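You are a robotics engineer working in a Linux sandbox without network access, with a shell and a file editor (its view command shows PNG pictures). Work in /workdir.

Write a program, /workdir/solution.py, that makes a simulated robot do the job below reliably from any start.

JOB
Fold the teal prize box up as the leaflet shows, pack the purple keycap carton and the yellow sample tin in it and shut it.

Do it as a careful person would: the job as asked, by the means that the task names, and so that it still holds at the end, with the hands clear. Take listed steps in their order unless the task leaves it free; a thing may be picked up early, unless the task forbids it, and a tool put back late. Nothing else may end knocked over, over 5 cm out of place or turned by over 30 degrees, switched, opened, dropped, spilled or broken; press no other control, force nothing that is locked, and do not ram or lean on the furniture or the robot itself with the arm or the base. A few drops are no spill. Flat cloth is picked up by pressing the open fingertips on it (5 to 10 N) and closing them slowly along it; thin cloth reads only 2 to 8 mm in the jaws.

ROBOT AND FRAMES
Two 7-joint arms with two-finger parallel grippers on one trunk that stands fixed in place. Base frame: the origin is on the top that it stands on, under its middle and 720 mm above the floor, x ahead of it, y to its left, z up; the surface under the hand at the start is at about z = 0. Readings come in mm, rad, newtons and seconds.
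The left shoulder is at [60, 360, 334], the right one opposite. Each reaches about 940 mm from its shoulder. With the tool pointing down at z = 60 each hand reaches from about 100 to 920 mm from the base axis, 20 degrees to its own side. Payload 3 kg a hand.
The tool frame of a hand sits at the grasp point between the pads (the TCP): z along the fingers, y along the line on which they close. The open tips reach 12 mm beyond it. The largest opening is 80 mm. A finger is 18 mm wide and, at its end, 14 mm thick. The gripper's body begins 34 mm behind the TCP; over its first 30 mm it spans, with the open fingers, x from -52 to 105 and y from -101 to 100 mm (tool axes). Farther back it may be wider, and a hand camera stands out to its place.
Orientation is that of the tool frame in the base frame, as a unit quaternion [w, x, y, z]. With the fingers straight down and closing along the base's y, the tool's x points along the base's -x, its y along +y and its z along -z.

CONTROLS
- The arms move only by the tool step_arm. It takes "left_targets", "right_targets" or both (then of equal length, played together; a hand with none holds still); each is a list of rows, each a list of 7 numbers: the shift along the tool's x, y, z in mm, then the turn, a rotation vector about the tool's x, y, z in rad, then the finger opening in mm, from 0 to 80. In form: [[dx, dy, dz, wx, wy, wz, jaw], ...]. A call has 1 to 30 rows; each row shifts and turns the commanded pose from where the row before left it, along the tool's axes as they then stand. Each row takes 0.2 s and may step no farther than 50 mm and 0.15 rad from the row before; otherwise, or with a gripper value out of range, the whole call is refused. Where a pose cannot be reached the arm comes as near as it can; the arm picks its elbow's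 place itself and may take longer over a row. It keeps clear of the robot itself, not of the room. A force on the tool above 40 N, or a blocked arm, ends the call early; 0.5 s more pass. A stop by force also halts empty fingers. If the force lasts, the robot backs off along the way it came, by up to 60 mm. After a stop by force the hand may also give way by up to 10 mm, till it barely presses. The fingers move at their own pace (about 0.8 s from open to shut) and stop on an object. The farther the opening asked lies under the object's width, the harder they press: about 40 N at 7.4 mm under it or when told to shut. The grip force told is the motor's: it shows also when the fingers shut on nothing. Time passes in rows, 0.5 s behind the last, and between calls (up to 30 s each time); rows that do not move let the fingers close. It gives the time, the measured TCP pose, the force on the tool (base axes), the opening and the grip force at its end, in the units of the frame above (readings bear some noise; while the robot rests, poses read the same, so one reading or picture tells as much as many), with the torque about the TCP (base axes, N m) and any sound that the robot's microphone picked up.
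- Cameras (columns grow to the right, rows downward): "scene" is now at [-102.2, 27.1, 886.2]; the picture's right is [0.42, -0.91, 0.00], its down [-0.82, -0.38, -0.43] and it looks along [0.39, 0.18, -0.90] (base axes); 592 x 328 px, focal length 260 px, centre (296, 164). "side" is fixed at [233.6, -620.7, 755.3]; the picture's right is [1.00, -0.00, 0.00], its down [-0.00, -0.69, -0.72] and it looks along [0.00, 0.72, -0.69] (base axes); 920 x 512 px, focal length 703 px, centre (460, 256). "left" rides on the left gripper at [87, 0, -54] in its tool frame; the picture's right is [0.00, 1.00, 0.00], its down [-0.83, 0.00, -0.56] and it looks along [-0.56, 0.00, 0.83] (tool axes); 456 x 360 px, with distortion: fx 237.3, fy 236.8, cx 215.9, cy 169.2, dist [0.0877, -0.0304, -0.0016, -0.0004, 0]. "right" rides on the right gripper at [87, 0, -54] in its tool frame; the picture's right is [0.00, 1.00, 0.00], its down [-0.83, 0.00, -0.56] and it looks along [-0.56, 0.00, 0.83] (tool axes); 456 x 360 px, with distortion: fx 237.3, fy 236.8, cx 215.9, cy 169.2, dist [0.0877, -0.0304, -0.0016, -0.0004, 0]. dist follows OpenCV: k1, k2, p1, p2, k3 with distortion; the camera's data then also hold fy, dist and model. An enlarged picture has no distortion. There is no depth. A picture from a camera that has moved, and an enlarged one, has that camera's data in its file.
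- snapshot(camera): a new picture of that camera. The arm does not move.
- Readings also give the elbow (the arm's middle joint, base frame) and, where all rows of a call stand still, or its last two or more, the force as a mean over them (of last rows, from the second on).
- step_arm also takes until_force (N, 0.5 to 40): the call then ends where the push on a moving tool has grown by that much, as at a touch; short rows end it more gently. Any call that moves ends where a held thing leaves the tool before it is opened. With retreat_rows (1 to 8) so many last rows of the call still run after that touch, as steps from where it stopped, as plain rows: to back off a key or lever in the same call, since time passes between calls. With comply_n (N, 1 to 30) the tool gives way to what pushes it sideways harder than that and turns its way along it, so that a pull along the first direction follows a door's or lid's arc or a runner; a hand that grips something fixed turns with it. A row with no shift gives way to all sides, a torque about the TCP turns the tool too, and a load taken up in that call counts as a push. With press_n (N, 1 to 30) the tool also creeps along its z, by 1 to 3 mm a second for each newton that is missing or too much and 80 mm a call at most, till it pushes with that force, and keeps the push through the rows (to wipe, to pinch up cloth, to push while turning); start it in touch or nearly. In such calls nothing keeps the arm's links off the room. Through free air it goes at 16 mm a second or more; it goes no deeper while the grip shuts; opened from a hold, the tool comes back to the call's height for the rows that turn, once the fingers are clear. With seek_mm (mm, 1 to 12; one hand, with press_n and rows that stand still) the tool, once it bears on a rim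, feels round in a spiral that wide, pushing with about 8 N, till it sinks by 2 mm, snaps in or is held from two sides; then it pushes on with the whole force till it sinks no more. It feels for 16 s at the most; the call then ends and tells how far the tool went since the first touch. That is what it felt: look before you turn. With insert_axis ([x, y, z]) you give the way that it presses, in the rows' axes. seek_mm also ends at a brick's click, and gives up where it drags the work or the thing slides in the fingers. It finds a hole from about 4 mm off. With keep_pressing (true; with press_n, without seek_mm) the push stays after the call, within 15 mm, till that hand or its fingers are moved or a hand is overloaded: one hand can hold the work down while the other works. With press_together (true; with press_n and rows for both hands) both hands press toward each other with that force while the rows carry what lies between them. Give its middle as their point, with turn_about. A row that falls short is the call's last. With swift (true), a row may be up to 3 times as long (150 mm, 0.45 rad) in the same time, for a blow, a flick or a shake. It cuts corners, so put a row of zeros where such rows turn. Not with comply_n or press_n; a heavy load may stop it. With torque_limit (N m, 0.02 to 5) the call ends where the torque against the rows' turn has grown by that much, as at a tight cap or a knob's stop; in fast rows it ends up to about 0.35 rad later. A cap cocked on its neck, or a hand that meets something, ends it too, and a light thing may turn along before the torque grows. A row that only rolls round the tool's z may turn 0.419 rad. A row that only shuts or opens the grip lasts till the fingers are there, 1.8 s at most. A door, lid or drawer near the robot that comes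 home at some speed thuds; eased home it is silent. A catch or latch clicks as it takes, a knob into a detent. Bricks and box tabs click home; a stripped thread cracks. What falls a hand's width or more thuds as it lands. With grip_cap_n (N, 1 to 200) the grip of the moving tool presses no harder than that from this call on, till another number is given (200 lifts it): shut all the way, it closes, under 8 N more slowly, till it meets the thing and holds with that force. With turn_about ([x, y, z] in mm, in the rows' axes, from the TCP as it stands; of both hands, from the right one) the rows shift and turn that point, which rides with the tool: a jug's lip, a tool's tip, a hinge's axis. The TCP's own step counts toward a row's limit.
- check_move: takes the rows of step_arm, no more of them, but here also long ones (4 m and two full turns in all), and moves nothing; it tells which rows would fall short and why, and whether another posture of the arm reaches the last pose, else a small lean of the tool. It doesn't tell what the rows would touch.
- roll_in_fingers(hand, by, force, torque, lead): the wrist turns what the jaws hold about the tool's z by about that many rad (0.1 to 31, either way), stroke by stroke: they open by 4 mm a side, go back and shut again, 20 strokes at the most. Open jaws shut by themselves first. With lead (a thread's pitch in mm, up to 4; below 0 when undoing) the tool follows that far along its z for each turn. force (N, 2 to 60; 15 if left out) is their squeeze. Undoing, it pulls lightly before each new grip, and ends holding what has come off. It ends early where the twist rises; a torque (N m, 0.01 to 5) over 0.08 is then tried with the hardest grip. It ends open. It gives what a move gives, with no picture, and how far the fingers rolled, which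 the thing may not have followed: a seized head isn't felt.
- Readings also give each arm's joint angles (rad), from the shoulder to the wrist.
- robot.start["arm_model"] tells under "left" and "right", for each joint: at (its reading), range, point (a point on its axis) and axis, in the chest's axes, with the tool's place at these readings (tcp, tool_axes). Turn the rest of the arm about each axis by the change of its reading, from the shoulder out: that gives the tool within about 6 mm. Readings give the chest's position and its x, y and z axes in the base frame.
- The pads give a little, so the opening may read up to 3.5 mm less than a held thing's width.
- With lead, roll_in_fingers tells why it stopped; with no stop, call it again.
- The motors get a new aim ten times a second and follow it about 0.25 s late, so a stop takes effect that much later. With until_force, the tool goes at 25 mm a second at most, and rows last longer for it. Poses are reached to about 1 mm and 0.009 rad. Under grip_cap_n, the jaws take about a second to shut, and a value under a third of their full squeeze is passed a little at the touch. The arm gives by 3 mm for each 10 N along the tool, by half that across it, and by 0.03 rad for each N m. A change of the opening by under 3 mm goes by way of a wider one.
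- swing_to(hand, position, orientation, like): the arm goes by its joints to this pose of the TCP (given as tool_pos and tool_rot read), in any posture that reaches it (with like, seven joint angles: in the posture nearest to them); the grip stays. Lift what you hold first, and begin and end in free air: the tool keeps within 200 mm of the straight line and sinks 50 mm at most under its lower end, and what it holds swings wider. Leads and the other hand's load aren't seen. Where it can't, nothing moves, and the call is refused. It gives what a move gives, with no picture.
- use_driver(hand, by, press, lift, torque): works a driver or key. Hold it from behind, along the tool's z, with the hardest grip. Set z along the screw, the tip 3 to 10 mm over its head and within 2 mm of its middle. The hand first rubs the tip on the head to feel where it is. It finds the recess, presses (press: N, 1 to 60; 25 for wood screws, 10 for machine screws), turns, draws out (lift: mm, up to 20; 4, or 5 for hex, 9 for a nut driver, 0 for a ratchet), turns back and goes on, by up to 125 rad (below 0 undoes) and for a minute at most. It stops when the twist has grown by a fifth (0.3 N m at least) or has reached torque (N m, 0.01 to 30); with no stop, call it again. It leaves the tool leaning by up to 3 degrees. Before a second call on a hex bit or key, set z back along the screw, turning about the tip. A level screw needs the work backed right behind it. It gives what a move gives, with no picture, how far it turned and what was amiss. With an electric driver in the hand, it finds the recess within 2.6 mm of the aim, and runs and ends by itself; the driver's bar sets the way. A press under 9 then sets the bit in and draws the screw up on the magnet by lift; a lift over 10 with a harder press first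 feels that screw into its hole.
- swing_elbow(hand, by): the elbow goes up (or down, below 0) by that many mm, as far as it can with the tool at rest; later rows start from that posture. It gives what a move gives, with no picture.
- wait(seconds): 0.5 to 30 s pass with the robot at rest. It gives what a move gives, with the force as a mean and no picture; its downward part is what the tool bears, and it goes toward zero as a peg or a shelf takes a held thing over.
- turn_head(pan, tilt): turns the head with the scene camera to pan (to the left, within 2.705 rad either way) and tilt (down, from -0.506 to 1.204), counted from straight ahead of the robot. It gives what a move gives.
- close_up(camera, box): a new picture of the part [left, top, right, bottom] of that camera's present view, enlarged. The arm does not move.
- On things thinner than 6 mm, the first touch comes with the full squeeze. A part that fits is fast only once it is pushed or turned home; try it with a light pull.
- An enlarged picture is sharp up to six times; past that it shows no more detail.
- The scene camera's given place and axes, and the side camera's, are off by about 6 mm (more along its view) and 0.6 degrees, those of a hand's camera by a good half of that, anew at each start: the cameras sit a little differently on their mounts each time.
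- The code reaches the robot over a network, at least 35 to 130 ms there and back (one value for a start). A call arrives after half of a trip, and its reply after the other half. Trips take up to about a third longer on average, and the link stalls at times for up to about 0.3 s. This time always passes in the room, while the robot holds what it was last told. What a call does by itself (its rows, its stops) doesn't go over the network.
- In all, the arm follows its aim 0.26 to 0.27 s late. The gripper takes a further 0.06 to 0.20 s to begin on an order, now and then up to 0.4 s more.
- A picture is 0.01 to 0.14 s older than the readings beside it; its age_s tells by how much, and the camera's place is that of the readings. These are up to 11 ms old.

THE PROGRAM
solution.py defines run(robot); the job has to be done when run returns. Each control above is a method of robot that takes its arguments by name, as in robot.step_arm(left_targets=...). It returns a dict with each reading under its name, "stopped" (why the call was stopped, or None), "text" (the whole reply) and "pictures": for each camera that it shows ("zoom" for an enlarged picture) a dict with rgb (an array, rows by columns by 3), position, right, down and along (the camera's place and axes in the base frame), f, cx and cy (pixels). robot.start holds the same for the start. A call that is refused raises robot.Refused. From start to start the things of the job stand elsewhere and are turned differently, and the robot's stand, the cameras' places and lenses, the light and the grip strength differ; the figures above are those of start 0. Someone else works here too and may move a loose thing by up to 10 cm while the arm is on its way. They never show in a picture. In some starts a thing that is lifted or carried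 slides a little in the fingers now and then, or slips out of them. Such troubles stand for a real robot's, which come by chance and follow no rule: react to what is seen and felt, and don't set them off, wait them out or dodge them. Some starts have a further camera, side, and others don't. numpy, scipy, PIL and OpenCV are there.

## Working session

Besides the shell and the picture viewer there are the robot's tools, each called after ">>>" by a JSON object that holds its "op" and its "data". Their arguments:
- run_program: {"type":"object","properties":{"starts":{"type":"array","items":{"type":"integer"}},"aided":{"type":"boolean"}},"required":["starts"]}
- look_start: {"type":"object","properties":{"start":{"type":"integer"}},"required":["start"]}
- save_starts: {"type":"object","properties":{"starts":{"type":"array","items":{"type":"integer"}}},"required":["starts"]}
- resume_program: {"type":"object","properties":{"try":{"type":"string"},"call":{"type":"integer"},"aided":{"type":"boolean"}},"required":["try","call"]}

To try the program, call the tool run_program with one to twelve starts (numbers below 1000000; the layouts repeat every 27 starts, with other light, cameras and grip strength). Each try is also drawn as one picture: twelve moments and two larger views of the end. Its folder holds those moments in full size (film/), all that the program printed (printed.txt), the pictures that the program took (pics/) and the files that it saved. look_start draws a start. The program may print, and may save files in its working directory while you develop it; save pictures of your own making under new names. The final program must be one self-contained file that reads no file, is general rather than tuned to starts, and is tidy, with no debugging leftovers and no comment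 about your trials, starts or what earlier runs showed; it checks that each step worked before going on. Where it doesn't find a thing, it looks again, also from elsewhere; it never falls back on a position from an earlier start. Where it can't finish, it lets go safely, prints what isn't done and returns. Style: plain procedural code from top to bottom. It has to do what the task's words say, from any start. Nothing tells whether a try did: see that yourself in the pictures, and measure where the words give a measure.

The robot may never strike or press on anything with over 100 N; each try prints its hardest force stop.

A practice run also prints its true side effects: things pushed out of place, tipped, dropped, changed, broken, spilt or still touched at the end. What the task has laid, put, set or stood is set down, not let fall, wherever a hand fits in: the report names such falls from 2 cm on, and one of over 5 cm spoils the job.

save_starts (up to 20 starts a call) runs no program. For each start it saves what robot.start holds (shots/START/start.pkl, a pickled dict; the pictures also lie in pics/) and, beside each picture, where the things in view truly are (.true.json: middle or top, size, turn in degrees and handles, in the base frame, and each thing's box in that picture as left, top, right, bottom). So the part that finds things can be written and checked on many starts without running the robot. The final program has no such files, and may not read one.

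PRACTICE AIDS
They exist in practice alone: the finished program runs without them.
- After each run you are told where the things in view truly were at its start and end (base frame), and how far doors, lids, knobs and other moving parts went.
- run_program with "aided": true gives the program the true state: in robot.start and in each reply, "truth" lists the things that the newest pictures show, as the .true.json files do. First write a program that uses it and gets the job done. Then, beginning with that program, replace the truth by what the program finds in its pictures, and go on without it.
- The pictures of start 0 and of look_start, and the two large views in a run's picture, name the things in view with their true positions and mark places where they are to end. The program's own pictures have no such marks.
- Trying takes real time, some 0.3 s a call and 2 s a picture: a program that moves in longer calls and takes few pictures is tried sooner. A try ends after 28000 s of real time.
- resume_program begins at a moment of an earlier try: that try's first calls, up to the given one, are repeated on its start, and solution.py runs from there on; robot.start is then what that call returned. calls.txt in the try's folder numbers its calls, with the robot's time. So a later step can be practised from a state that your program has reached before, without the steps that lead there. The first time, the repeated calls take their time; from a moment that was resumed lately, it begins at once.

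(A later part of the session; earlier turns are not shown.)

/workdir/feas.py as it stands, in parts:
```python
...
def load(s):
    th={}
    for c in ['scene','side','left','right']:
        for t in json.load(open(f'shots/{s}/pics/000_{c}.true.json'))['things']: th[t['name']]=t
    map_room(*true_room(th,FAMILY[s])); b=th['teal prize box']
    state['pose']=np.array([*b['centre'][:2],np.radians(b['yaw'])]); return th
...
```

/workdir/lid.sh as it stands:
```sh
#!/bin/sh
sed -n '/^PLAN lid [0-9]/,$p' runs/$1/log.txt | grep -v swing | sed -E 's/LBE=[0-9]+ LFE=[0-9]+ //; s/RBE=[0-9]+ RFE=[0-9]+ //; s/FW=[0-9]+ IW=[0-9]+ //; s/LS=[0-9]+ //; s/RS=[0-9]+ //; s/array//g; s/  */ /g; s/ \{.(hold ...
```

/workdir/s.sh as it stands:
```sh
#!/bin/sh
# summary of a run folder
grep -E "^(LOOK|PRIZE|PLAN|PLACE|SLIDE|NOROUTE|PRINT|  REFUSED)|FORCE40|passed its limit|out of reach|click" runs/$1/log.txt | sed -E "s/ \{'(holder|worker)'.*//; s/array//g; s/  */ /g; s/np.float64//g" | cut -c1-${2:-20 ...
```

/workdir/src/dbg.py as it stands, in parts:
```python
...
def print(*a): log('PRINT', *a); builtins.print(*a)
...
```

```bash
cd /workdir; sed -n '/^PLAN inner wall/,$p' runs/085_start56/log.txt | grep -v "swing dq" | sed -E 's/array//g; s/  */ /g; s/ \{.(holder|worker).*//' | cut -c1-170 | sed -n '14,75p'
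```

```text
 > nudged FW=20 IW=1 LBE=83 LFE=84 LS=90 RBE=85 RFE=83 RS=90 WT=1 @[[340, 121, 2], 150, 0] 
 t595 l [-121.6 -72.6 51.9] e [ 0.4 0.4 -0.1] F [-0.2 -0.3 0.5] j 58.1 
 t597 l [ -59.9 -236. 105. ] e [0.1 0.2 0. ] F [ 1.1 0.1 -0.6] j 58.1 
 > nudge off FW=20 IW=1 LBE=83 LFE=84 LS=83 RBE=85 RFE=83 RS=90 WT=1 @[[340, 121, 2], 150, 0] 
 t598 l [ -60.6 -235.8 49.6] e [-0.6 0.4 0.6] F [ 0.3 -1.5 -0.2] j 58.1 
 t600 l [ -61.1 -235.1 29.5] e [-1.1 1.1 0.5] F [ 0.3 0.2 -0.2] j 58.1 
 t600 l [ -60.4 -229.7 29.3] e [-0.4 -0.7 0.3] F [ 0.4 -3.2 1.5] j 57.6 
 t607 l [-60.5 -96.4 103.1] e [-0.5 -1.1 0.3] F [-1.3 -4.8 0.4] j 57.3 
 t614 l [-60.5 -70.9 44.8] e [-0.5 1. 1.3] F [-1.1 0.9 6.7] j 58.2 
 t616 l [-60.3 -76.8 24.8] e [-0.3 1.7 0.6] F [0.5 2.3 2.3] j 58.2 
 > rolled FW=89 IW=62 LBE=83 LFE=90 LS=90 RBE=85 RFE=90 RS=90 WT=97 @[[340, 119, 2], 148, 0] 
PRINT inner wall: sabotage
 t617 l [-59.7 -78.5 104.7] e [ 0.6 -1.8 -0.3] F [0.1 0.2 0.3] j 57.9 
 t618 r [89.1 54.7 36.2] e [ 0. 1.4 -8.9] F [-0.5 -0.7 -0.1] j 43.6 
 t619 r [89.6 53.6 95.8] e [ 0.4 0.3 -9.2] F [ 0.8 -0.9 -1. ] j 43.6 
 t620 r [ 89.6 53.9 105.6] e [0.5 0.5 0.6] F [0.4 0.8 0.9] j 43.6 
LOOK 28 park pic 59 share 0.97 len 3318 moved [1. 0.5 0. ] err [ 0.5 0.7 -0.2] {'FW': (50, 50, 51.2), 'WT': (41, 41, 49.8), 'IW': (34, 34, 29.2), 'LS': (84, 85, 82.6), 'R
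LOOK 29 park pic 60 share 0.86 len 5698 moved [1. 0.3 0. ] err [ 0.5 0.4 -0.2] {'FW': (50, 50, 51.2), 'WT': (41, 42, 49.8), 'IW': (34, 34, 29.2), 'LS': (84, 86, 82.6), 'R
LOOK 30 park pic 67 share 0.88 len 18900 moved [ 1.4 -0.1 0.2] err [ 0.9 0.1 -0. ] {'FW': (50, 51, 51.2), 'WT': (50, 46, 49.8), 'IW': (40, 38, 29.2), 'LS': (84, 87, 82.6)
PLAN inner wall 25 t 669.0 [339.6 123.1 149.9]
 t688 r [ 89.6 54.6 105.1] e [0.1 0.6 0.1] F [-0.8 -0.1 -0.4] j 43.6 
 t689 l [-59.7 -94. 104.5] e [ 0.3 0.1 -0.5] F [0.1 0.1 0.3] j 80.0 
LOOK 31 hover pic 69 share 0.99 len 1806 moved [-0.2 0.7 0.2] err [0.2 0.8 0.1] 
 t690 r [89.3 54.1 69.2] e [-0.2 0.1 0.2] F [0.7 0.4 0.6] j 43.6 
 t691 r [89.2 54.3 45.6] e [-0.3 0.3 0.6] F [ 0.8 0. -0.5] j 43.6 
 t693 r [89.3 54.3 45.7] e [-0.2 0.3 0.7] F [-0.3 -0.2 1.4] j 2.7 
 > pinched FW=51 IW=29 LBE=83 LFE=84 LS=82 RBE=85 RFE=87 RS=90 WT=50 @[[340, 122, 2], 150, 0] 
 t695 r [89.6 53.7 45.7] e [ 0.1 -0.3 0. ] F [ 0.7 5. 18.8] j 2.7 
 t697 l [-122.1 -72.6 105. ] e [-0.1 0.4 0. ] F [0.4 0.3 0.7] j 80.0 
 t698 l [-121.8 -72.2 71.8] e [ 0.2 0.8 -0.2] F [ 0.1 -0.3 -1. ] j 80.0 
 t699 l [-121.8 -72.8 52. ] e [0.2 0.2 0. ] F [ 0.8 0.2 -0.2] j 80.0 
 t701 l [-100.3 -73.5 52.3] e [ 0.2 -0.5 0.3] F [-2.1 -0.3 1.2] j 79.9 
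 > nudged FW=50 IW=29 LBE=83 LFE=87 LS=90 RBE=85 RFE=87 RS=90 WT=50 @[[340, 124, 2], 150, 0] 
 t702 l [-121.6 -72.5 51.8] e [ 0.4 0.5 -0.2] F [-0.1 -0.4 0.3] j 80.0 
 t704 l [-59.7 -94.6 104.6] e [ 0.3 -0.5 -0.4] F [0.6 0.1 1. ] j 80.0 
 > nudge off FW=50 IW=29 LBE=83 LFE=84 LS=83 RBE=85 RFE=87 RS=90 WT=50 @[[340, 124, 2], 150, 0] 
 t705 l [-61.2 -94.2 78.4] e [-1.2 -0.1 -0.7] F [-0. -0.4 -0.2] j 80.0 
 t706 l [-60.9 -94.3 59. ] e [-0.9 -0.1 -0.1] F [-0.1 0.8 0.1] j 80.0 
 t708 l [-59.5 -87. 58.1] e [ 0.5 -0.1 -1. ] F [-0.5 -0.7 -0.3] j 80.0 
 > behind FW=50 IW=29 LBE=83 LFE=84 LS=83 RBE=85 RFE=87 RS=90 WT=50 @[[340, 124, 2], 150, 0] 
 t712 l [-60.2 -49.7 75.1] e [-0.2 -0.3 0. ] F [-0.8 -2. 0.3] j 80.0 
 > hooked FW=90 IW=29 LBE=83 LFE=96 LS=82 RBE=85 RFE=90 RS=91 WT=48 @[[340, 123, 3], 150, 1] 
 t713 l [-59.4 -59.5 68.9] e [ 0.6 -0.5 -0.7] F [ 0.1 -1.4 1. ] j 80.0 
 t715 l [-60.8 -63.2 69. ] e [-0.8 -4.2 -0.6] F [-2.1 -9.9 0.3] j 61.4 
 t716 l [-61. -71.3 63.8] e [-1. -2.8 -0.3] F [-3.6 -4.3 0.2] j 59.9 
 t718 l [-61.3 -72.4 63.9] e [-1.3 -3.9 -0.2] F [ -2.5 -10. -0.7] j 54.9 
 > narrowed BW=1 FW=63 IW=90 LBE=83 LFE=84 LS=82 RBE=85 RFE=89 RS=92 WT=15 @[[340, 120, 4], 148, 2] 
 t721 l [-60.8 -60.5 47.6] e [0. 0. 0.] F [ 0. -0.4 -0.2] j 48.1 STOP row 14 (left hand): the force on the tool passed its limit 
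PRINT inner wall: the left hand was stopped, fell short or lost its hold
 t722 l [-59.2 -60.4 112.4] e [ 1.6 0.1 -2.7] F [ 2.7 0.2 -6.7] j 48.0 
 t725 r [88.5 51.1 52.9] e [-1.1 -1.3 7.3] F [-0.1 1.2 -0.7] j 43.7 
 t726 r [ 90.2 52.6 114.3] e [ 0.6 0.2 -0.8] F [0.2 0.2 0. ] j 43.7 
 t734 l [ 342.5 -524.9 335.7] e [-3.3 0.4 -2.3] F [-0.5 0.5 -0.3] j 44.2 ['heard: thud, thud']
LOOK 32 park pic 72 share 0.26 len 3752 moved [ -5.2 -10.7 -3.1] err [ 576.1 21. -107.1] {'FW': (90, 92, 35.4), 'WT': (90, 90, 6.7), 'IW': (80, 80, 99.4), 'LS': (90, 90, 
LOOK 33 park pic 72 share 0.14 len 3150 moved [-6.1 31.9 -3.2] err [ 617.7 11.5 -107.2] {'FW': (74, 74, 35.4), 'WT': (25, 25, 6.7), 'IW': (20, 20, 99.4), 'LS': (84, 84, 8
LOOK 34 park pic 73 share 0.00 len 4130 moved [0. 0. 0.] err [ 585.2 13.4 -104. ] {'FW': (90, 90, 35.4), 'WT': (90, 90, 6.7), 'IW': (80, 80, 99.4), 'LS': (90, 90, 80.9), 
LOOK 35 park pic 73 share 0.00 len 2212 moved [225.4 -60.3 -79. ] err [ 472.1 -190.7 177. ] {'FW': (90, 90, 35.4), 'WT': (90, 90, 6.7), 'IW': (80, 80, 99.4), 'LS': (90, 9
LOOK 36 park pic 80 share 0.00 len 16380 moved [0. 0. 0.] err [ 585.2 13.4 -104. ] {'FW': (90, 90, 35.4), 'WT': (90, 90, 6.7), 'IW': (80, 80, 99.4), 'LS': (90, 90, 80.9),
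LOOK 37 park pic 80 share 0.00 len 8372 moved [225.4 -60.3 -90. ] err [ 472.1 -190.7 166. ] {'FW': (90, 90, 35.4), 'WT': (90, 90, 6.7), 'IW': (80, 80, 99.4), 'LS': (90, 9
LOOK 38 park pic 89 share 0.00 len 32088 moved [0. 0. 0.] err [ 585.2 13.4 -104. ] {'FW': (90, 90, 35.4), 'WT': (90, 90, 6.7), 'IW': (80, 80, 99.4), 'LS': (90, 90, 80.9),
LOOK 39 park pic 89 share 0.00 len 14476 moved [225.4 -60.3 -84. ] err [ 472.1 -190.7 172. ] {'FW': (90, 90, 35.4), 'WT': (90, 90, 6.7), 'IW': (80, 80, 99.4), 'LS': (90, 
PRINT Looking again, since the box is not to be found.
```

```bash
cd /workdir; sed -n '/^PLAN back wall/,/^PLAN lid flap/p' runs/085_start53/log.txt | grep -v "swing dq" | sed -E 's/array//g; s/  */ /g; s/the force on the tool passed its limit/FORCE40/' | cut -c1-230 | head -90
```

```text
PLAN back wall 20 t 892.0 [279.8 177.9 179.9] {'worker': ('right', ([ 0., 130., 0.]), ([0. , 1. , 0.2]), ([ 0. , 0.2, -1. ]))}
 t902 r [-89.4 -42.1 105.3] e [ 0.1 -0.1 0.3] F [ 0.2 0.5 -0.3] j 43.4 
LOOK 33 hover pic 77 share 1.00 len 700 moved [2.6 0. 0.1] err [1.8 0.1 0.1] 
 t904 r [-90.3 -46.3 69.9] e [-0.8 -0.2 -0.7] F [ 0.1 -0.3 -0.1] j 43.4 
 t905 r [-89.9 -41.5 46.3] e [-0.4 0.5 -0.7] F [ 1. -1. 0.5] j 43.4 
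 t907 r [-89.8 -41.5 46.4] e [-0.3 0.5 -0.6] F [ 0.4 -0.1 1.1] j 2.8 
 > pinched FW=90 IW=91 LBE=82 LFE=90 LS=90 RBE=73 RFE=90 RLW=2 RS=91 WT=88 @[[279, 178, 2], -180, 0] 
 t910 r [-90.7 25.3 115.7] e [0. 0. 0.] F [ 0.4 -0.1 1.1] j 0.0 STOP row 13 (right hand): the held thing left the tool; the comm 
PRINT back wall: the right hand was stopped, fell short or lost its hold
 t912 l [ 29.7 -603.7 406.8] e [ 0.3 -0.5 0.2] F [-0.2 -0.3 0.6] j 43.8 
LOOK 34 park pic 79 share 0.96 len 2492 moved [-7. 30.6 -1.2] err [-1.5 0.7 -0.2] {'BW': (0, 0, -0.3)}
LOOK 35 park pic 80 share 0.92 len 4396 moved [-7.1 30.7 -1.2] err [-1.6 0.8 -0.2] {'BW': (0, 0, -0.3)}
LOOK 36 park pic 87 share 0.93 len 15568 moved [-6.2 31.5 -1.1] err [-0.7 1.6 -0.1] {'BW': (0, 0, -0.3)}
PLAN back wall 22 t 953.4 [284.7 146.3 178.9] {'worker': ('right', ([ 0., 130., 0.]), ([0. , 1. , 0.2]), ([ 0. , 0.2, -1. ]))}
 t966 r [-89.4 -10.3 105. ] e [ 0.1 -0.3 0. ] F [ 0.1 -0.5 -0.4] j 44.3 
LOOK 37 hover pic 88 share 1.00 len 854 moved [ 2.5 -2. 0.3] err [ 1.8 -0.4 0.2] 
 t967 r [-90.3 -15.6 70.3] e [-0.8 -0.6 -0.2] F [0.4 0.4 0.1] j 44.3 
 t968 r [-90.5 -10.6 47. ] e [-1. -0.6 0. ] F [ 0.5 -1.2 0.3] j 44.3 
 t970 r [-90.5 -10.7 47.1] e [-1. -0.7 0.1] F [-0. 0.5 -0.1] j 3.0 
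 > pinched FW=90 IW=91 LBE=82 LFE=90 LS=90 LF=1 RBE=74 RFE=90 RLW=2 RS=89 WT=88 @[[284, 148, 2], 179, 0] 
 t975 r [-89.7 104.5 98.1] e [-0.2 -0.2 3. ] F [ 0.9 -2.1 2.9] j 3.0 
 > tipped BW=13 FW=90 IW=91 LBE=82 LFE=90 LS=90 L=17 LF=1 RBE=74 RFE=90 RLW=2 RS=89 WT=88 @[[282, 58, 55], 179, 30] 
 t978 r [-89.8 36.4 90.1] e [-0.3 0.9 -0.1] F [-0.2 -0.1 -0.1] j 3.0 
 t980 r [-89.8 -10.2 48.8] e [-0.3 -0.2 1.8] F [0.2 1.6 3.8] j 3.0 
 > back BW=-2 FW=90 IW=92 LBE=82 LFE=90 LS=90 L=2 LF=1 RBE=74 RFE=90 RLW=2 RS=89 WT=88 @[[284, 145, 5], 179, 3] 
 t982 r [-89.6 -10.2 48.7] e [-0.1 -0.2 1.7] F [-0.6 -0.4 -0.5] j 29.7 
 > done BW=-1 FW=90 IW=92 LBE=82 LFE=90 LS=90 L=1 LF=1 RBE=74 RFE=90 RLW=2 RS=89 WT=88 @[[284, 145, 2], 179, 0] 
 t983 r [-89. -7.6 104.4] e [ 0.5 2.4 -0.6] F [-1.1 0.3 -0.4] j 29.7 
 t984 r [-89.6 -10.8 104.7] e [-0.1 -0.8 -0.3] F [-0.9 0.1 -0.2] j 29.7 
LOOK 38 park pic 90 share 0.97 len 2506 moved [1.4 1.5 0.4] err [ 2. -0.8 0.5] {'BW': (0, 0, -0.8)}
PLAN back wall 16 t 992.9 [282.5 146.4 179.3] {'worker': ('right', ([ 0., 130., 0.]), ([0. , 0.8, 0.6]), ([ 0. , 0.6, -0.8]))}
 t1006 r [-90.3 -42. 104.7] e [-0.8 0. -0.3] F [0.1 0.2 0.4] j 44.0 
LOOK 39 hover pic 91 share 0.97 len 980 moved [ 1.5 1.6 -0.3] err [3. 0.2 0. ] 
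 t1007 r [-89.8 -58.6 65.8] e [-0.3 -1.2 0.4] F [ 0.1 -0.4 -0.7] j 44.0 
 t1008 r [-90.9 -42.1 46.6] e [-1.4 -0.1 -0.4] F [ 0.4 -0.3 -1. ] j 44.0 
 t1010 r [-90.8 -42.2 46.6] e [-1.3 -0.2 -0.4] F [0.4 0.1 0.6] j 2.7 
 > pinched BW=-1 FW=90 IW=92 LBE=82 LFE=90 LS=90 L=1 LF=1 RBE=74 RFE=90 RLW=2 RS=89 WT=88 @[[283, 145, 2], 179, 0] 
 t1013 r [-90.8 -6.3 98. ] e [0. 0. 0.] F [-0.4 -0. 2.1] j 0.0 STOP row 10 (right hand): the held thing left the tool; the comm 
PRINT back wall: the right hand was stopped, fell short or lost its hold
LOOK 40 park pic 93 share 0.90 len 2352 moved [2.9 5.2 0.2] err [ 3.2 -1.4 0.4] {'BW': (0, 0, -0.1)}
LOOK 41 park pic 94 share 0.90 len 4298 moved [2.2 5.3 0.1] err [ 2.6 -1.3 0.3] {'BW': (0, 0, -0.1)}
LOOK 42 park pic 101 share 0.84 len 15302 moved [ 0.9 7.8 -0.5] err [ 1.2 1.2 -0.3] {'BW': (0, 0, -0.1)}
PLACE [140. 140. -60.] score 25 effort 497 room 33 free 6628 good 142
SLIDE right right side 14 [140. 140. 300.]
 t1064 r [ 89.1 39.9 105. ] e [-0.4 -0.1 0. ] F [ 0.4 -0.2 -1.5] j 40.1 
LOOK 43 hover pic 102 share 1.00 len 924 moved [-3.4 2.6 -1.6] err [-2.5 1.1 -1.8] 
 t1066 r [88.7 40.1 67.5] e [-0.8 0.1 -2. ] F [-0.7 0.5 0.6] j 40.1 
 t1067 r [90.3 39.8 46.8] e [ 0.8 -0.2 1.3] F [ 0.4 -1.1 -0.3] j 40.1 
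 t1070 r [90.2 39.8 46.9] e [ 0.7 -0.2 1.4] F [-0.1 -0.3 0.6] j 3.1 
 > pinched FW=90 IW=92 LBE=82 LFE=90 LS=90 L=3 LF=1 RBE=74 RFE=90 RLW=1 RS=89 WT=88 @[[282, 139, 2], 178, 0] 
 t1076 r [61.3 58.8 47.3] e [-0.1 -0.1 1.8] F [-0.1 0.1 1. ] j 3.1 
 t1078 r [89.5 40.4 47.3] e [-0. 0.4 1.8] F [-0.4 -0.6 0.3] j 29.8 
 t1079 r [ 88.7 39.3 105.4] e [-0.8 -0.7 0.4] F [-0.1 -0.6 0.3] j 29.8 
 > let go FW=90 IW=92 LBE=82 LFE=90 LS=90 L=3 LF=1 RBE=74 RFE=90 RLW=1 RS=90 WT=88 @[[141, 141, 2], -60, 0] 
LOOK 44 park pic 103 share 0.80 len 1778 moved [-1.3 2.1 -0.2] err [-1. 0.7 -0.2] 
PLAN back wall 21 t 1083.8 [140.8 141.4 -60.2] {'worker': ('right', ([ 0., 130., 0.]), ([ 0. , -1. , -0.2]), ([ 0. , 0.2, -1. ]))}
 t1092 r [ 89.7 24.9 104.2] e [ 0.2 -0.1 -0.8] F [-1.1 -0.1 0.4] j 43.7 
LOOK 45 hover pic 104 share 0.68 len 994 moved [-0.9 1.3 -0.1] err [-1.4 1.3 -0.2] 
 t1093 r [89.8 20.5 70. ] e [ 0.3 0.5 -0.5] F [-0.5 -0.1 -0.6] j 43.7 
 t1094 r [89.1 23.5 47.1] e [-0.4 -1.5 0.1] F [ 0.7 -0.3 -0.5] j 43.7 
 t1096 r [89.1 23.5 47.2] e [-0.4 -1.5 0.2] F [0.3 0.4 1.2] j 2.7 
 > pinched FW=90 IW=92 LBE=82 LFE=90 LS=90 L=3 LF=1 RBE=74 RFE=90 RLW=1 RS=90 WT=88 @[[140, 143, 2], -60, 0] 
 t1101 r [ 89.3 110.8 62.8] e [-0.2 -0.5 2.1] F [-0.3 -0.7 2.3] j 3.0 
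 > tipped BW=13 FW=90 IW=92 LBE=82 LFE=90 LS=90 L=5 LF=1 RBE=75 RFE=90 RLW=1 RS=89 WT=88 @[[204, 179, 29], -60, 17] 
 t1104 r [89.9 62.9 69.9] e [ 0.4 -0.3 1. ] F [-0.2 1.2 3.5] j 2.5 
 t1106 r [89. 24.6 47.5] e [-0.5 -0.4 0.5] F [-1.1 1.1 1.9] j 2.5 
 > back BW=-2 FW=90 IW=92 LBE=82 LFE=90 LS=90 L=3 LF=1 RBE=75 RFE=90 RLW=1 RS=90 WT=87 @[[143, 144, 4], -60, 2] 
 t1107 r [89.9 25.4 46.3] e [ 0.4 0.4 -0.7] F [-0.8 0.1 -0.8] j 29.8 
 > done BW=-2 FW=90 IW=92 LBE=82 LFE=90 LS=90 L=2 LF=1 RBE=75 RFE=90 RLW=1 RS=90 WT=87 @[[143, 144, 2], -61, 0] 
 t1108 r [ 88.4 25.1 103.5] e [-1.1 0.1 -1.5] F [ 0.1 0.8 -0.4] j 29.8 
 t1109 r [ 89.3 24.6 104.8] e [-0.2 -0.4 -0.2] F [0.6 0.2 0. ] j 29.8 
LOOK 46 park pic 106 share 0.96 len 2534 moved [-2.3 3.7 -0.8] err [-1.7 1. -0. ] {'BW': (0, 0, -1.7)}
PLAN lid flap 19 t 1117.0 [142.4 144.6 -60.7] {'holder': ('right', ([ 0., 174., 3.]), ([ 0. , -1. , -0.3]), ([ 0. , 0.3, -1. ])), 'worker': ('left', ([ 0., 203., 0.]), ([0., 1., 0.]), ([ 0., 0., -1.]))}
```

```bash
cd /workdir; for r in runs/08[1-5]_*; do echo -n "$(basename $r): "; grep -A14 "^PLAN back wall" $r/log.txt | grep -E "> (pinched|tipped|done)|PRINT" | sed -E 's/.*> (pinched|tipped|done) (BW=[-0-9]+)?.*/\1 \2/' | tr '\n' ' '; sed -n '/^PLAN back wall/,/^PLAN \(l\|r\)/p' $r/log.txt | grep -E "> done" | sed -E 's/.*> (done) (BW=[-0-9]+)?.*(LBE=[0-9]+).*(LS=[0-9]+).*(RBE=[0-9]+).*(RS=[0-9]+).*/\1 \2 \3 \4 \5 \6/' | tr '\n' ' '; echo; done | cut -c1-220
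```

```text
081_start27: pinched  tipped BW=77 done BW=25 LBE=84 LS=90 RBE=84 RS=89 
081_start28: pinched  tipped BW=28 pinched BW=6 tipped BW=75 done BW=6 LBE=84 LS=90 RBE=82 RS=89 done BW=24 LBE=84 LS=90 RBE=82 RS=89 
081_start33: pinched  tipped BW=76 done BW=17 LBE=84 LS=90 RBE=84 RS=90 
081_start39: pinched  tipped BW=73 done BW=21 LBE=84 LS=90 RBE=85 RS=89 
081_start62: pinched  tipped BW=75 done BW=23 LBE=83 LS=89 RBE=84 RS=90 
081_start64: pinched  tipped BW=72 done BW=21 LBE=84 LS=90 RBE=84 RS=89 
082_start29: pinched  tipped BW=76 done BW=25 LBE=84 LS=89 RBE=83 RS=90 
082_start32: pinched  tipped BW=70 done BW=19 LBE=85 LS=90 RBE=84 RS=89 
082_start39: pinched  tipped BW=71 done BW=19 LBE=83 LS=89 RBE=84 RS=90 
082_start43: pinched  tipped BW=78 done BW=26 LBE=85 LS=90 RBE=83 RS=89 
082_start50: pinched  tipped BW=71 done BW=19 LBE=84 LS=89 RBE=84 RS=90 
082_start52: pinched  tipped BW=74 done BW=23 LBE=84 LS=90 RBE=84 RS=89 
083_start41: pinched  tipped BW=74 done BW=24 LBE=84 LS=90 RBE=84 RS=89 
083_start43: pinched  tipped BW=73 done BW=23 LBE=82 LS=89 RBE=85 RS=89 
084_start30: pinched  tipped BW=74 done BW=22 LBE=84 LS=90 RBE=84 RS=90 
084_start36: pinched  tipped BW=77 done BW=25 LBE=85 LS=90 RBE=84 RS=89 
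084_start41: pinched  tipped BW=78 done BW=25 LBE=84 LS=90 RBE=85 RS=90 
084_start42: pinched  tipped BW=75 done BW=24 LBE=84 LS=90 RBE=84 RS=90 
084_start43: pinched  tipped BW=74 done BW=22 LBE=84 LS=90 RBE=84 RS=90 
084_start44: pinched  tipped BW=76 done BW=25 LBE=84 LS=90 RBE=83 RS=90 
084_start45: pinched  tipped BW=76 done BW=24 LBE=84 LS=90 RBE=85 RS=90 
084_start48: pinched  tipped BW=76 done BW=24 LBE=84 LS=90 RBE=84 RS=90 
084_start51: pinched  tipped BW=74 done BW=24 LBE=85 LS=90 RBE=85 RS=89 
084_start53: 
085_start35: pinched  tipped BW=75 done BW=23 LBE=84 LS=89 RBE=84 RS=90 
085_start37: pinched  tipped BW=77 done BW=24 LBE=84 LS=90 RBE=83 RS=89 
085_start38: pinched  tipped BW=72 done BW=23 LBE=84 LS=89 RBE=84 RS=90 
085_start40: pinched  tipped BW=76 done BW=25 LBE=84 LS=90 RBE=84 RS=89 
085_start45: pinched  tipped BW=74 done BW=20 LBE=82 LS=89 RBE=84 RS=90 
085_start53: pinched  PRINT back wall: the right hand was stopped, fell short or lost its hold pinched  tipped BW=13 pinched BW=-1 PRINT back wall: the right hand was stopped, fell short or lost its hold pinched  tipped 
085_start54: pinched  tipped BW=24 pinched  tipped BW=74 done  LBE=85 LS=90 RBE=81 RS=89 done BW=22 LBE=85 LS=90 RBE=85 RS=89 
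085_start55: 
085_start56: 
085_start59: pinched  tipped BW=74 done BW=24 LBE=85 LS=90 RBE=84 RS=90 
085_start61: pinched  tipped BW=76 done BW=24 LBE=84 LS=90 RBE=85 RS=89 
085_start63: pinched  tipped BW=18 pinched BW=-9 tipped BW=23 pinched BW=-7 tipped BW=71 done BW=-9 LBE=78 LS=89 RBE=84 RS=90 done BW=-7 LBE=81 LS=89 RBE=84 RS=90 done BW=18 LBE=84 LS=89 RBE=84 RS=90 
```

```bash
cd /workdir; python3 - <<'EOF'
import pickle,glob,sys,os
os.chdir('/tmp')
prev={}
for f in sorted(glob.glob('/workdir/runs/085_start53/look*.pkl')):
    d=pickle.load(open(f,'rb'))
    for n,t in d['true'].items():
        if 'tee' in n or 'shirt' in n or 'leaflet' in n:
            c=t.get('centre') or t.get('top')
            if n not in prev or max(abs(a-b) for a,b in zip(c,prev[n]))>3: print(f[-7:-4],n,c,t.get('size'),d['pose'].round(1)); prev[n]=c
EOF
./s.sh 085_start53 100 | grep -nE "^(PLAN|SLIDE|LOOK 6[0-9])" | sed -n '20,50p'
```

```text
001 leaflet [627.0, 84.0, 133.0] [420.0, 193.0, 265.0] [221.7 127.9   2.4]
001 teal t-shirt [606.0, -289.0, 28.0] None [221.7 127.9   2.4]
001 orange t-shirt [358.0, 668.0, 28.0] None [221.7 127.9   2.4]
001 folded purple t-shirt [370.0, -281.0, 31.0] [215.0, 244.0, 21.0] [221.7 127.9   2.4]
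002 folded purple t-shirt [364.0, -276.0, 10.0] [215.0, 244.0, 21.0] [222.2 128.2   2.4]
015 folded purple t-shirt [370.0, -281.0, 31.0] [215.0, 244.0, 21.0] [319.6 236.9   3. ]
016 folded purple t-shirt [364.0, -276.0, 10.0] [215.0, 244.0, 21.0] [320.2 237.9   3. ]
028 folded purple t-shirt [370.0, -281.0, 31.0] [215.0, 244.0, 21.0] [380.8 240.8   3. ]
042 folded purple t-shirt [374.0, -345.0, 10.0] [215.0, 244.0, 21.0] [281.8 145.6   3.1]
064 folded purple t-shirt [380.0, -349.0, 31.0] [215.0, 244.0, 21.0] [420.  360.   -0.7]
092 folded purple t-shirt [374.0, -345.0, 10.0] [215.0, 244.0, 21.0] [340.  220.   -0.7]
79:PLAN right lid wing 12 t 1190.0 [141.4 144. -60.8]
83:SLIDE right right side 4 [200. 140. -90.]
86:PLAN left lid wing 21 t 1292.5 [199.8 141. -90.4]
90:SLIDE left right side 5 [ 180. 60. -120.]
93:PLAN purple keycap carton 21 t 1382.2 [ 179.4 60. -120.1]
98:PLAN yellow sample tin 21 t 1438.9 [ 179.4 59.8 -120. ]
100:LOOK 61 hover pic 131 share 1.00 len 308 moved [ 3.6 -0.6 -0.3] err [ 4.1 -0.9 -0.4] 
101:LOOK 62 park pic 133 share 0.98 len 2324 moved [ 2.3 -0.3 -0.4] err [ 0.1 -0.6 -0.5] 
103:SLIDE right front wall 18 [420. 360. -40.]
104:LOOK 63 hover pic 134 share 1.00 len 392 moved [ 5.5 0.6 -0.3] err [ 4.8 0. -0.6] 
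105:LOOK 64 park pic 135 share 0.83 len 1834 moved [ 2.9 2.7 -0.4] err [ 1.5 2.9 -0.4] 
106:PLAN lid 22 t 1523.3 [422.6 360.2 -40.3]
107:LOOK 65 hover pic 137 share 0.80 len 1988 moved [ 0.2 -3. -0.2] err [ 0.7 -1. -0.4] 
108:LOOK 66 park pic 140 share 0.64 len 3360 moved [0.3 0. 0.6] err [ 1.5 -0.3 0.2] {'BW': (26, 25, -0.2
109:LOOK 67 park pic 140 share 0.64 len 3360 moved [0.3 0. 0.6] err [ 1.5 -0.3 0.2] {'BW': (26, 25, -0.2
110:LOOK 68 park pic 140 share 0.78 len 3878 moved [ 0.6 -0.2 -0.2] err [ 1.8 -0.5 -0.6] {'BW': (0, 0, -
111:PLAN lid 21 t 1611.6 [421.9 358.6 -40.5]
112:LOOK 69 hover pic 142 share 0.77 len 2002 moved [-0.7 -0.3 -0.1] err [ 0.9 -0.7 -0.6] 
116:PLAN lid 15 t 1703.8 [421.9 358.6 -40.6]
122:SLIDE right front wall 4 [400. 300. -40.]
125:PLAN lid 27 t 1832.9 [401.1 302.6 -40.3]
130:PLAN lid 19 t 1921.3 [400. 302.4 -40.4]
135:PLAN lid 13 t 2016.9 [400.6 302.8 -40.3]
141:SLIDE right front wall 5 [340. 220. -40.]
144:PLAN lid 19 t 2145.1 [341.1 220.3 -40.4]
```

```bash
cd /workdir; ./s.sh 085_start61 200 | grep -vE "^LOOK|REFUSED" | sed -n '/purple keycap/,$p' | cut -c1-200 | head -24;  sed -n '/^PRIZE 58/,/^PRINT/p' runs/085_start61/log.txt | sed -E 's/array//g; s/  */ /g' | cut -c1-160 | head -30; grep -B12 "^PRIZE 58" runs/085_start61/log.txt | cut -c1-160; cat fake.py
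```

```text
PLAN purple keycap carton 13 t 1289.3 [ 239.5 -180.5 -9.6]
PRIZE 53 purple keycap carton score 0.38 err [-0.7 13.1 0.2]
PLAN yellow sample tin 22 t 1349.7 [ 238.6 -181.1 -9.4]
NOROUTE left [[-1.18, -0.3, 0.02, 2.2, 0.0, 1.25, -0.51], [0.59, 0.7, 1.4, 2.77, -0.82, 1.39, 0.44], [-1.15, -0.3, 0.0, 2.2, 0.0, 1.25, -0.5]]
NOROUTE left [[-1.18, -0.3, 0.02, 2.2, 0.0, 1.25, -0.51], [0.59, 0.7, 1.4, 2.77, -0.82, 1.39, 0.44], [-1.17, -0.3, 0.02, 2.2, 0.01, 1.25, -0.5]]
NOROUTE left [[-1.15, -0.3, 0.0, 2.2, 0.0, 1.25, -0.5], [0.59, 0.7, 1.4, 2.77, -0.82, 1.39, 0.44], [-1.15, -0.3, 0.0, 2.2, 0.0, 1.25, -0.5]]
NOROUTE left [[-1.18, -0.3, 0.02, 2.2, 0.0, 1.25, -0.51], [0.59, 0.7, 1.4, 2.77, -0.82, 1.39, 0.44], [-1.15, -0.3, 0.0, 2.2, 0.0, 1.25, -0.5]]
PRINT yellow sample tin: the arms have no free way
PLAN yellow sample tin 26 t 1371.2 [ 238.1 -181.6 -9.3]
NOROUTE left [[-1.18, -0.3, 0.02, 2.2, 0.0, 1.25, -0.51], [0.42, 0.69, 1.5, 2.84, -0.88, 1.3, 0.44], [-1.15, -0.3, 0.0, 2.2, 0.0, 1.25, -0.5]]
NOROUTE left [[-1.18, -0.3, 0.02, 2.2, 0.0, 1.25, -0.51], [0.42, 0.69, 1.5, 2.84, -0.88, 1.3, 0.44], [-1.17, -0.3, 0.02, 2.2, 0.01, 1.25, -0.51]]
NOROUTE left [[-1.15, -0.3, 0.0, 2.2, 0.0, 1.25, -0.5], [0.42, 0.69, 1.5, 2.84, -0.88, 1.3, 0.44], [-1.15, -0.3, 0.0, 2.2, 0.0, 1.25, -0.5]]
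NOROUTE left [[-1.18, -0.3, 0.02, 2.2, 0.0, 1.25, -0.51], [0.42, 0.69, 1.5, 2.84, -0.88, 1.3, 0.44], [-1.15, -0.3, 0.0, 2.2, 0.0, 1.25, -0.5]]
PRINT yellow sample tin: the arms have no free way
PLAN yellow sample tin 21 t 1392.7 [ 238. -181.8 -9.3]
NOROUTE left [[-1.18, -0.3, 0.02, 2.2, 0.0, 1.25, -0.51], [0.62, 0.67, 1.4, 2.78, -0.83, 1.39, 0.41], [-1.15, -0.3, 0.0, 2.2, 0.0, 1.25, -0.5]]
NOROUTE left [[-1.18, -0.3, 0.02, 2.2, 0.0, 1.25, -0.51], [0.62, 0.67, 1.4, 2.78, -0.83, 1.39, 0.41], [-1.17, -0.3, 0.02, 2.2, 0.01, 1.25, -0.51]]
NOROUTE left [[0.02, -0.91, 0.24, 1.48, 0.06, 1.1, -0.65], [0.62, 0.67, 1.4, 2.78, -0.83, 1.39, 0.41], [-1.17, -0.3, 0.02, 2.2, 0.01, 1.25, -0.51]]
PRIZE 58 yellow sample tin score 0.61 err [-0.8 2.5 -0.5]
PRINT yellow sample tin: the arms have no free way
PRINT Looking again, since the arms have no free way.
PRINT Not finished, since the arms have no free way. Not done: yellow sample tin, lid.
PRIZE 58 yellow sample tin score 0.61 err [-0.8 2.5 -0.5]
 t1434 l [-321.6 318.8 62.8] e [-0.1 0.3 0.1] F [-0. 0.1 0.8] j 80.0 
 t1435 l [-321.5 318.4 43.5] e [ 0.1 -0.1 0.8] F [-0. 0.1 0.2] j 80.0 
 t1441 l [-321.7 318.5 22. ] e [0. 0. 0.] F [-0.1 0.6 -0.1] j 80.0 STOP row 27 (left hand): the force on the tool changed by as muc 
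 t1442 l [-321.6 318.3 28.1] e [-0. -0.2 0.1] F [ 0. -0.2 -0.4] j 80.0 
 t1444 l [-321.8 318.2 28.1] e [-0.2 -0.2 0.1] F [-0.4 -0.1 -0.2] j 46.6 
 > gripped BW=23 FW=90 IW=92 LBE=83 LFE=90 LLW=96 LS=90 L=-1 LF=57 RBE=84 RFE=90 RLW=95 RS=90 WT=87 @[[239, -179, 2], -10, 0] 
 t1445 l [-320.9 319.1 89.8] e [0.7 0.6 0.1] F [-0.3 -1.2 -0.6] j 46.6 
 t1446 r swing dq 0.02 e [-0. 0.6 0.1] 
 t1448 l swing dq 0.01 e [-0.1 -0.2 0.1] 
 REFUSED swing left [0.94, -0.17, 1.58, 1.67, -0.28, 0.93, -0.24] [-1.171, -0.304, 0.019, 2.203, 0.01, 1.248, -0.506] it found no way there; nothing moved
 REFUSED swing left [0.94, -0.17, 1.58, 1.67, -0.28, 0.93, -0.25] [-1.171, -0.304, 0.019, 2.203, 0.01, 1.248, -0.506] it found no way there; nothing moved
 t1450 r swing dq 0.02 e [0.1 0.5 0.1] 
 REFUSED swing left [0.94, -0.17, 1.58, 1.67, -0.28, 0.93, -0.25] [-1.171, -0.302, 0.019, 2.203, 0.01, 1.248, -0.506] it found no way there; nothing moved
 REFUSED swing left [0.95, -0.17, 1.58, 1.67, -0.28, 0.93, -0.25] [-1.171, -0.302, 0.019, 2.203, 0.01, 1.248, -0.506] it found no way there; nothing moved
PRINT yellow sample tin: the arms have no free way
  t1408 r swing dq 0.02 e [-0.1  0.5 -0.1] 
  t1410 l swing dq 0.00 e [-0.3 -0.9  0.2] 
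  t1413 l swing dq 0.00 e [1.6 0.8 0.3] 
  REFUSED swing left [-0.12, -1.25, 0.68, 0.75, -0.36, 1.22, -0.89] [-1.173, -0.302, 0.019, 2.203, 0.01, 1.248, -0.506] it found no way there; nothing moved
NOROUTE left [[0.02, -0.91, 0.24, 1.48, 0.06, 1.1, -0.65], [0.62, 0.67, 1.4, 2.78, -0.83, 1.39, 0.41], [-1.17, -0.3, 0.02, 2.2, 0.01, 1.25, -0.51]]
  t1419 r swing dq 0.02 e [-0.1  0.5 -0.1] 
  t1422 l swing dq 0.04 e [-0.2 -0.4 -0.5] 
  t1425 l swing dq 0.03 e [0.1 0.4 0.2] 
  t1427 l swing dq 0.01 e [-0.5  0.1 -0.4] 
  t1430 l swing dq 0.01 e [ 0.2  0.6 -0.1] 
  t1431 l swing dq 0.03 e [0.5 0.2 0.2] 
  t1432 l [-324.8  317.3   89.9] e [0.4 0.2 0.2] F [-0.6 -0.3  0.3] j 80.0  
PRIZE 58 yellow sample tin score 0.61 err [-0.8  2.5 -0.5]
import sys, os, pickle, time, builtins
os.makedirs('/workdir/tmp/fake', exist_ok=True); os.chdir('/workdir/tmp/fake')
src = open(os.environ.get('SOL', '/workdir/solution.py')).read()
ROOMS = pickle.load(open('/workdir/tmp/rooms.pkl', 'rb'))
def one(s, seed=0):
    G = {}
    exec(src.replace("reading(hand, 'contact_force') @ out > 2.5", 'True').replace("'log.txt'", f"'log{s}.txt'").replace("'full.txt'", "'/dev/null'").replace('default_rng(0)', f'default_rng({seed})'), G)
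    np, state, chain, follow, Rotation = G['np'], G['state'], G['chain'], G['follow'], G['Rotation']
    events = []; rng = np.random.default_rng(seed); worst = {'slack': 99, 'around': 99, 'arms': 99}
    class Robot:
        class Refused(Exception): pass
        def __init__(s):
            s.q = {h: G['HOME'].copy() for h in G['HANDS']}; s.jaw = {h: 80. for h in s.q}; s.t = 0; s.calls = 0; s.thick = {h: 3 for h in s.q}; s.start = s.reply()
        def reply(s, stopped=None, text=''):
            s.calls += 1; r = {'t': s.t, 'stopped': stopped, 'text': text}
            for h, q in s.q.items():
                p, R = chain(h, q)[:2]
                r |= {h + '_tool_pos': p, h + '_tool_rot': np.roll(Rotation.from_matrix(R).as_quat(), 1), h + '_joint angles': q, h + '_opening': s.jaw[h], h + '_contact_force': np.zeros(3)}
            return r
        def watch(s, h):
            balls = chain(h, s.q[h])[2]
            now = {'slack': G['slack'](s.q[h]), 'around': (G['lookup'](state['space'], balls[5:]) - G['RADII'][5:]).min(), 'arms': G['ball_gap'](balls, chain(G['OTHER'][h], s.q[G['OTHER'][h]])[2])}
            if state.get('held') and state['held']['hand'] == h and chain(h, s.q[h])[0][2] > 75:
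                p, R = chain(h, s.q[h])[:2]; now['prize'] = G['lookup'](state['space'], p + state['held']['corners'] @ R.T).min() - 8
                if v < -2 and not (k == 'around' and s.thick[h] > 9): events.append(f'!{k}{v:.0f}'); G['log']('EVENT', k, round(v), h, s.q[h].round(2).tolist(), (G['lookup'](state['space'], balls[5:]) - G['RADII'][5:]).argmin() + 5)
        def step_arm(s, left_targets=None, right_targets=None, **m):
            h, rows = ('left', left_targets) if left_targets else ('right', right_targets)
            p, R = chain(h, s.q[h])[:2]; assert len(rows) <= 30
            for i, r in enumerate(rows):
                assert np.linalg.norm(r[:3]) <= 50 and np.linalg.norm(r[3:6]) <= .15 and 0 <= r[6] <= 80, r
                p = p + R @ r[:3]; R = R @ Rotation.from_rotvec(r[3:6]).as_matrix(); s.t += .2
                q0 = s.q[h]
                if np.any(r[:6]): s.q[h] = follow(h, s.q[h], p, R)
                s.jaw[h] = max(r[6], s.thick[h]) if r[6] < 45 else r[6]
                if G['slack'](s.q[h]) < -3 or np.linalg.norm(chain(h, s.q[h])[0] - p) > 3:
                    s.q[h] = np.clip(s.q[h], G['LOW'], G['HIGH']); events.append('!REACH'); G['log']('REACH', h, i, chain(h, s.q[h])[0] - p, q0.round(2).tolist(), s.q[h].round(2).tolist(), np.linalg.svd(chain(h, s.q[h])[3])[1][-1]); return s.reply(text='out of reach')
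                if i % 4 == 3 or i == len(rows) - 1: s.watch(h)
                if 'until_force' in m and i + 1 >= min(len(rows) * (.46 if len(rows) < 28 else .9), 28): return s.reply(f'row {i + 1} line')
            s.t += .6; return s.reply(text='click' if m.get('press_n') == 28 else '')
        def swing_to(s, hand, position, like, orientation):
            q0 = s.q[hand]
            for q in np.linspace(q0, like, 14): s.q[hand] = q; s.watch(hand)
            s.t += 2.5; return s.reply()
        def wait(s, seconds): s.t += seconds; return s.reply()
    robot = Robot(); room = pickle.loads(pickle.dumps(ROOMS[s]))
    def survey(): state.update(room); G['update_map']()
    def see_box(outcomes=({},), views=(), in_doubt=False):
        G['park'](); ok = not state.pop('trouble', False)
        state['bends'] = state['bends'] | ({k: a + rng.integers(-1, 2) * 3.5 * (len(outcomes[0]) == 1) for k, a in outcomes[0].items()} if ok else {}); state['ok'] = ok
        state['pose'] = state['pose'] + rng.normal(size=3) * [1, 1, .006] * (6 if G['is_flat']() else 2); return []
    def see_prize(name, views): return state.pop('down', state['prizes'][name])
    def put(plan):
        p, R = G['on_box'](*plan['worker']['keys'][1]); g, A = state['held']['keys'][1]; M = R @ A.T; c = p - M @ g
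        state['down'] = np.array([c[0], c[1], np.arctan2(M[1, 0], M[0, 0])])
    def wrap(name, before=None, after=None):
        f = G[name]
        def g(*a, **k):
            if before: before(*a)
            r = f(*a, **k)
            if after: after(*a)
            return r
        G[name] = g
    G.update(survey=survey, see_box=see_box, see_prize=see_prize, check_box=lambda hands: None, picture=lambda c: None, trace_prize=lambda *a: None,
             find_prize=lambda v, n, w: state['prizes'][n].copy())
    G['print'] = lambda *a: (events.append('<' + ' '.join(map(str, a))[:90] + '>'), G['log'](*a))
    wrap('trace_plan', lambda n, sc, p: events.append(f"{G['short'](n)}{sc:.0f}"))
    wrap('slide', lambda w: events.append('~'), lambda w: events.append('%.0f' % G['pose_distance'](w[0], state['pose'])))
    wrap('back_off', lambda *a: state.update(trouble=True))
    wrap('pick_up', lambda n, r: (robot.thick.update({r['hand']: 48}), events.append(str(r['hold']))))
    wrap('put_in', put, lambda p: robot.thick.update(left=3, right=3))
    t = time.time(); G['run'](robot)
    out = []
    for e in events:
        if out and e[0] == '!' and out[-1][:4] == e[:4]: out[-1] = max(e, out[-1], key=lambda x: (len(x), x))
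        else: out.append(e)
    builtins.print(s, 'sim %d calls %d cpu %d:' % (robot.t, robot.calls, time.time() - t), ' '.join(out).replace('~ ', '~').replace('<The box is folded, packed and shut.>', 'OK'), flush=True)
if __name__ == '__main__':
    seed = int(os.environ.get('SEED', 0))
    for s in map(int, sys.argv[1:]): one(s, seed)
```

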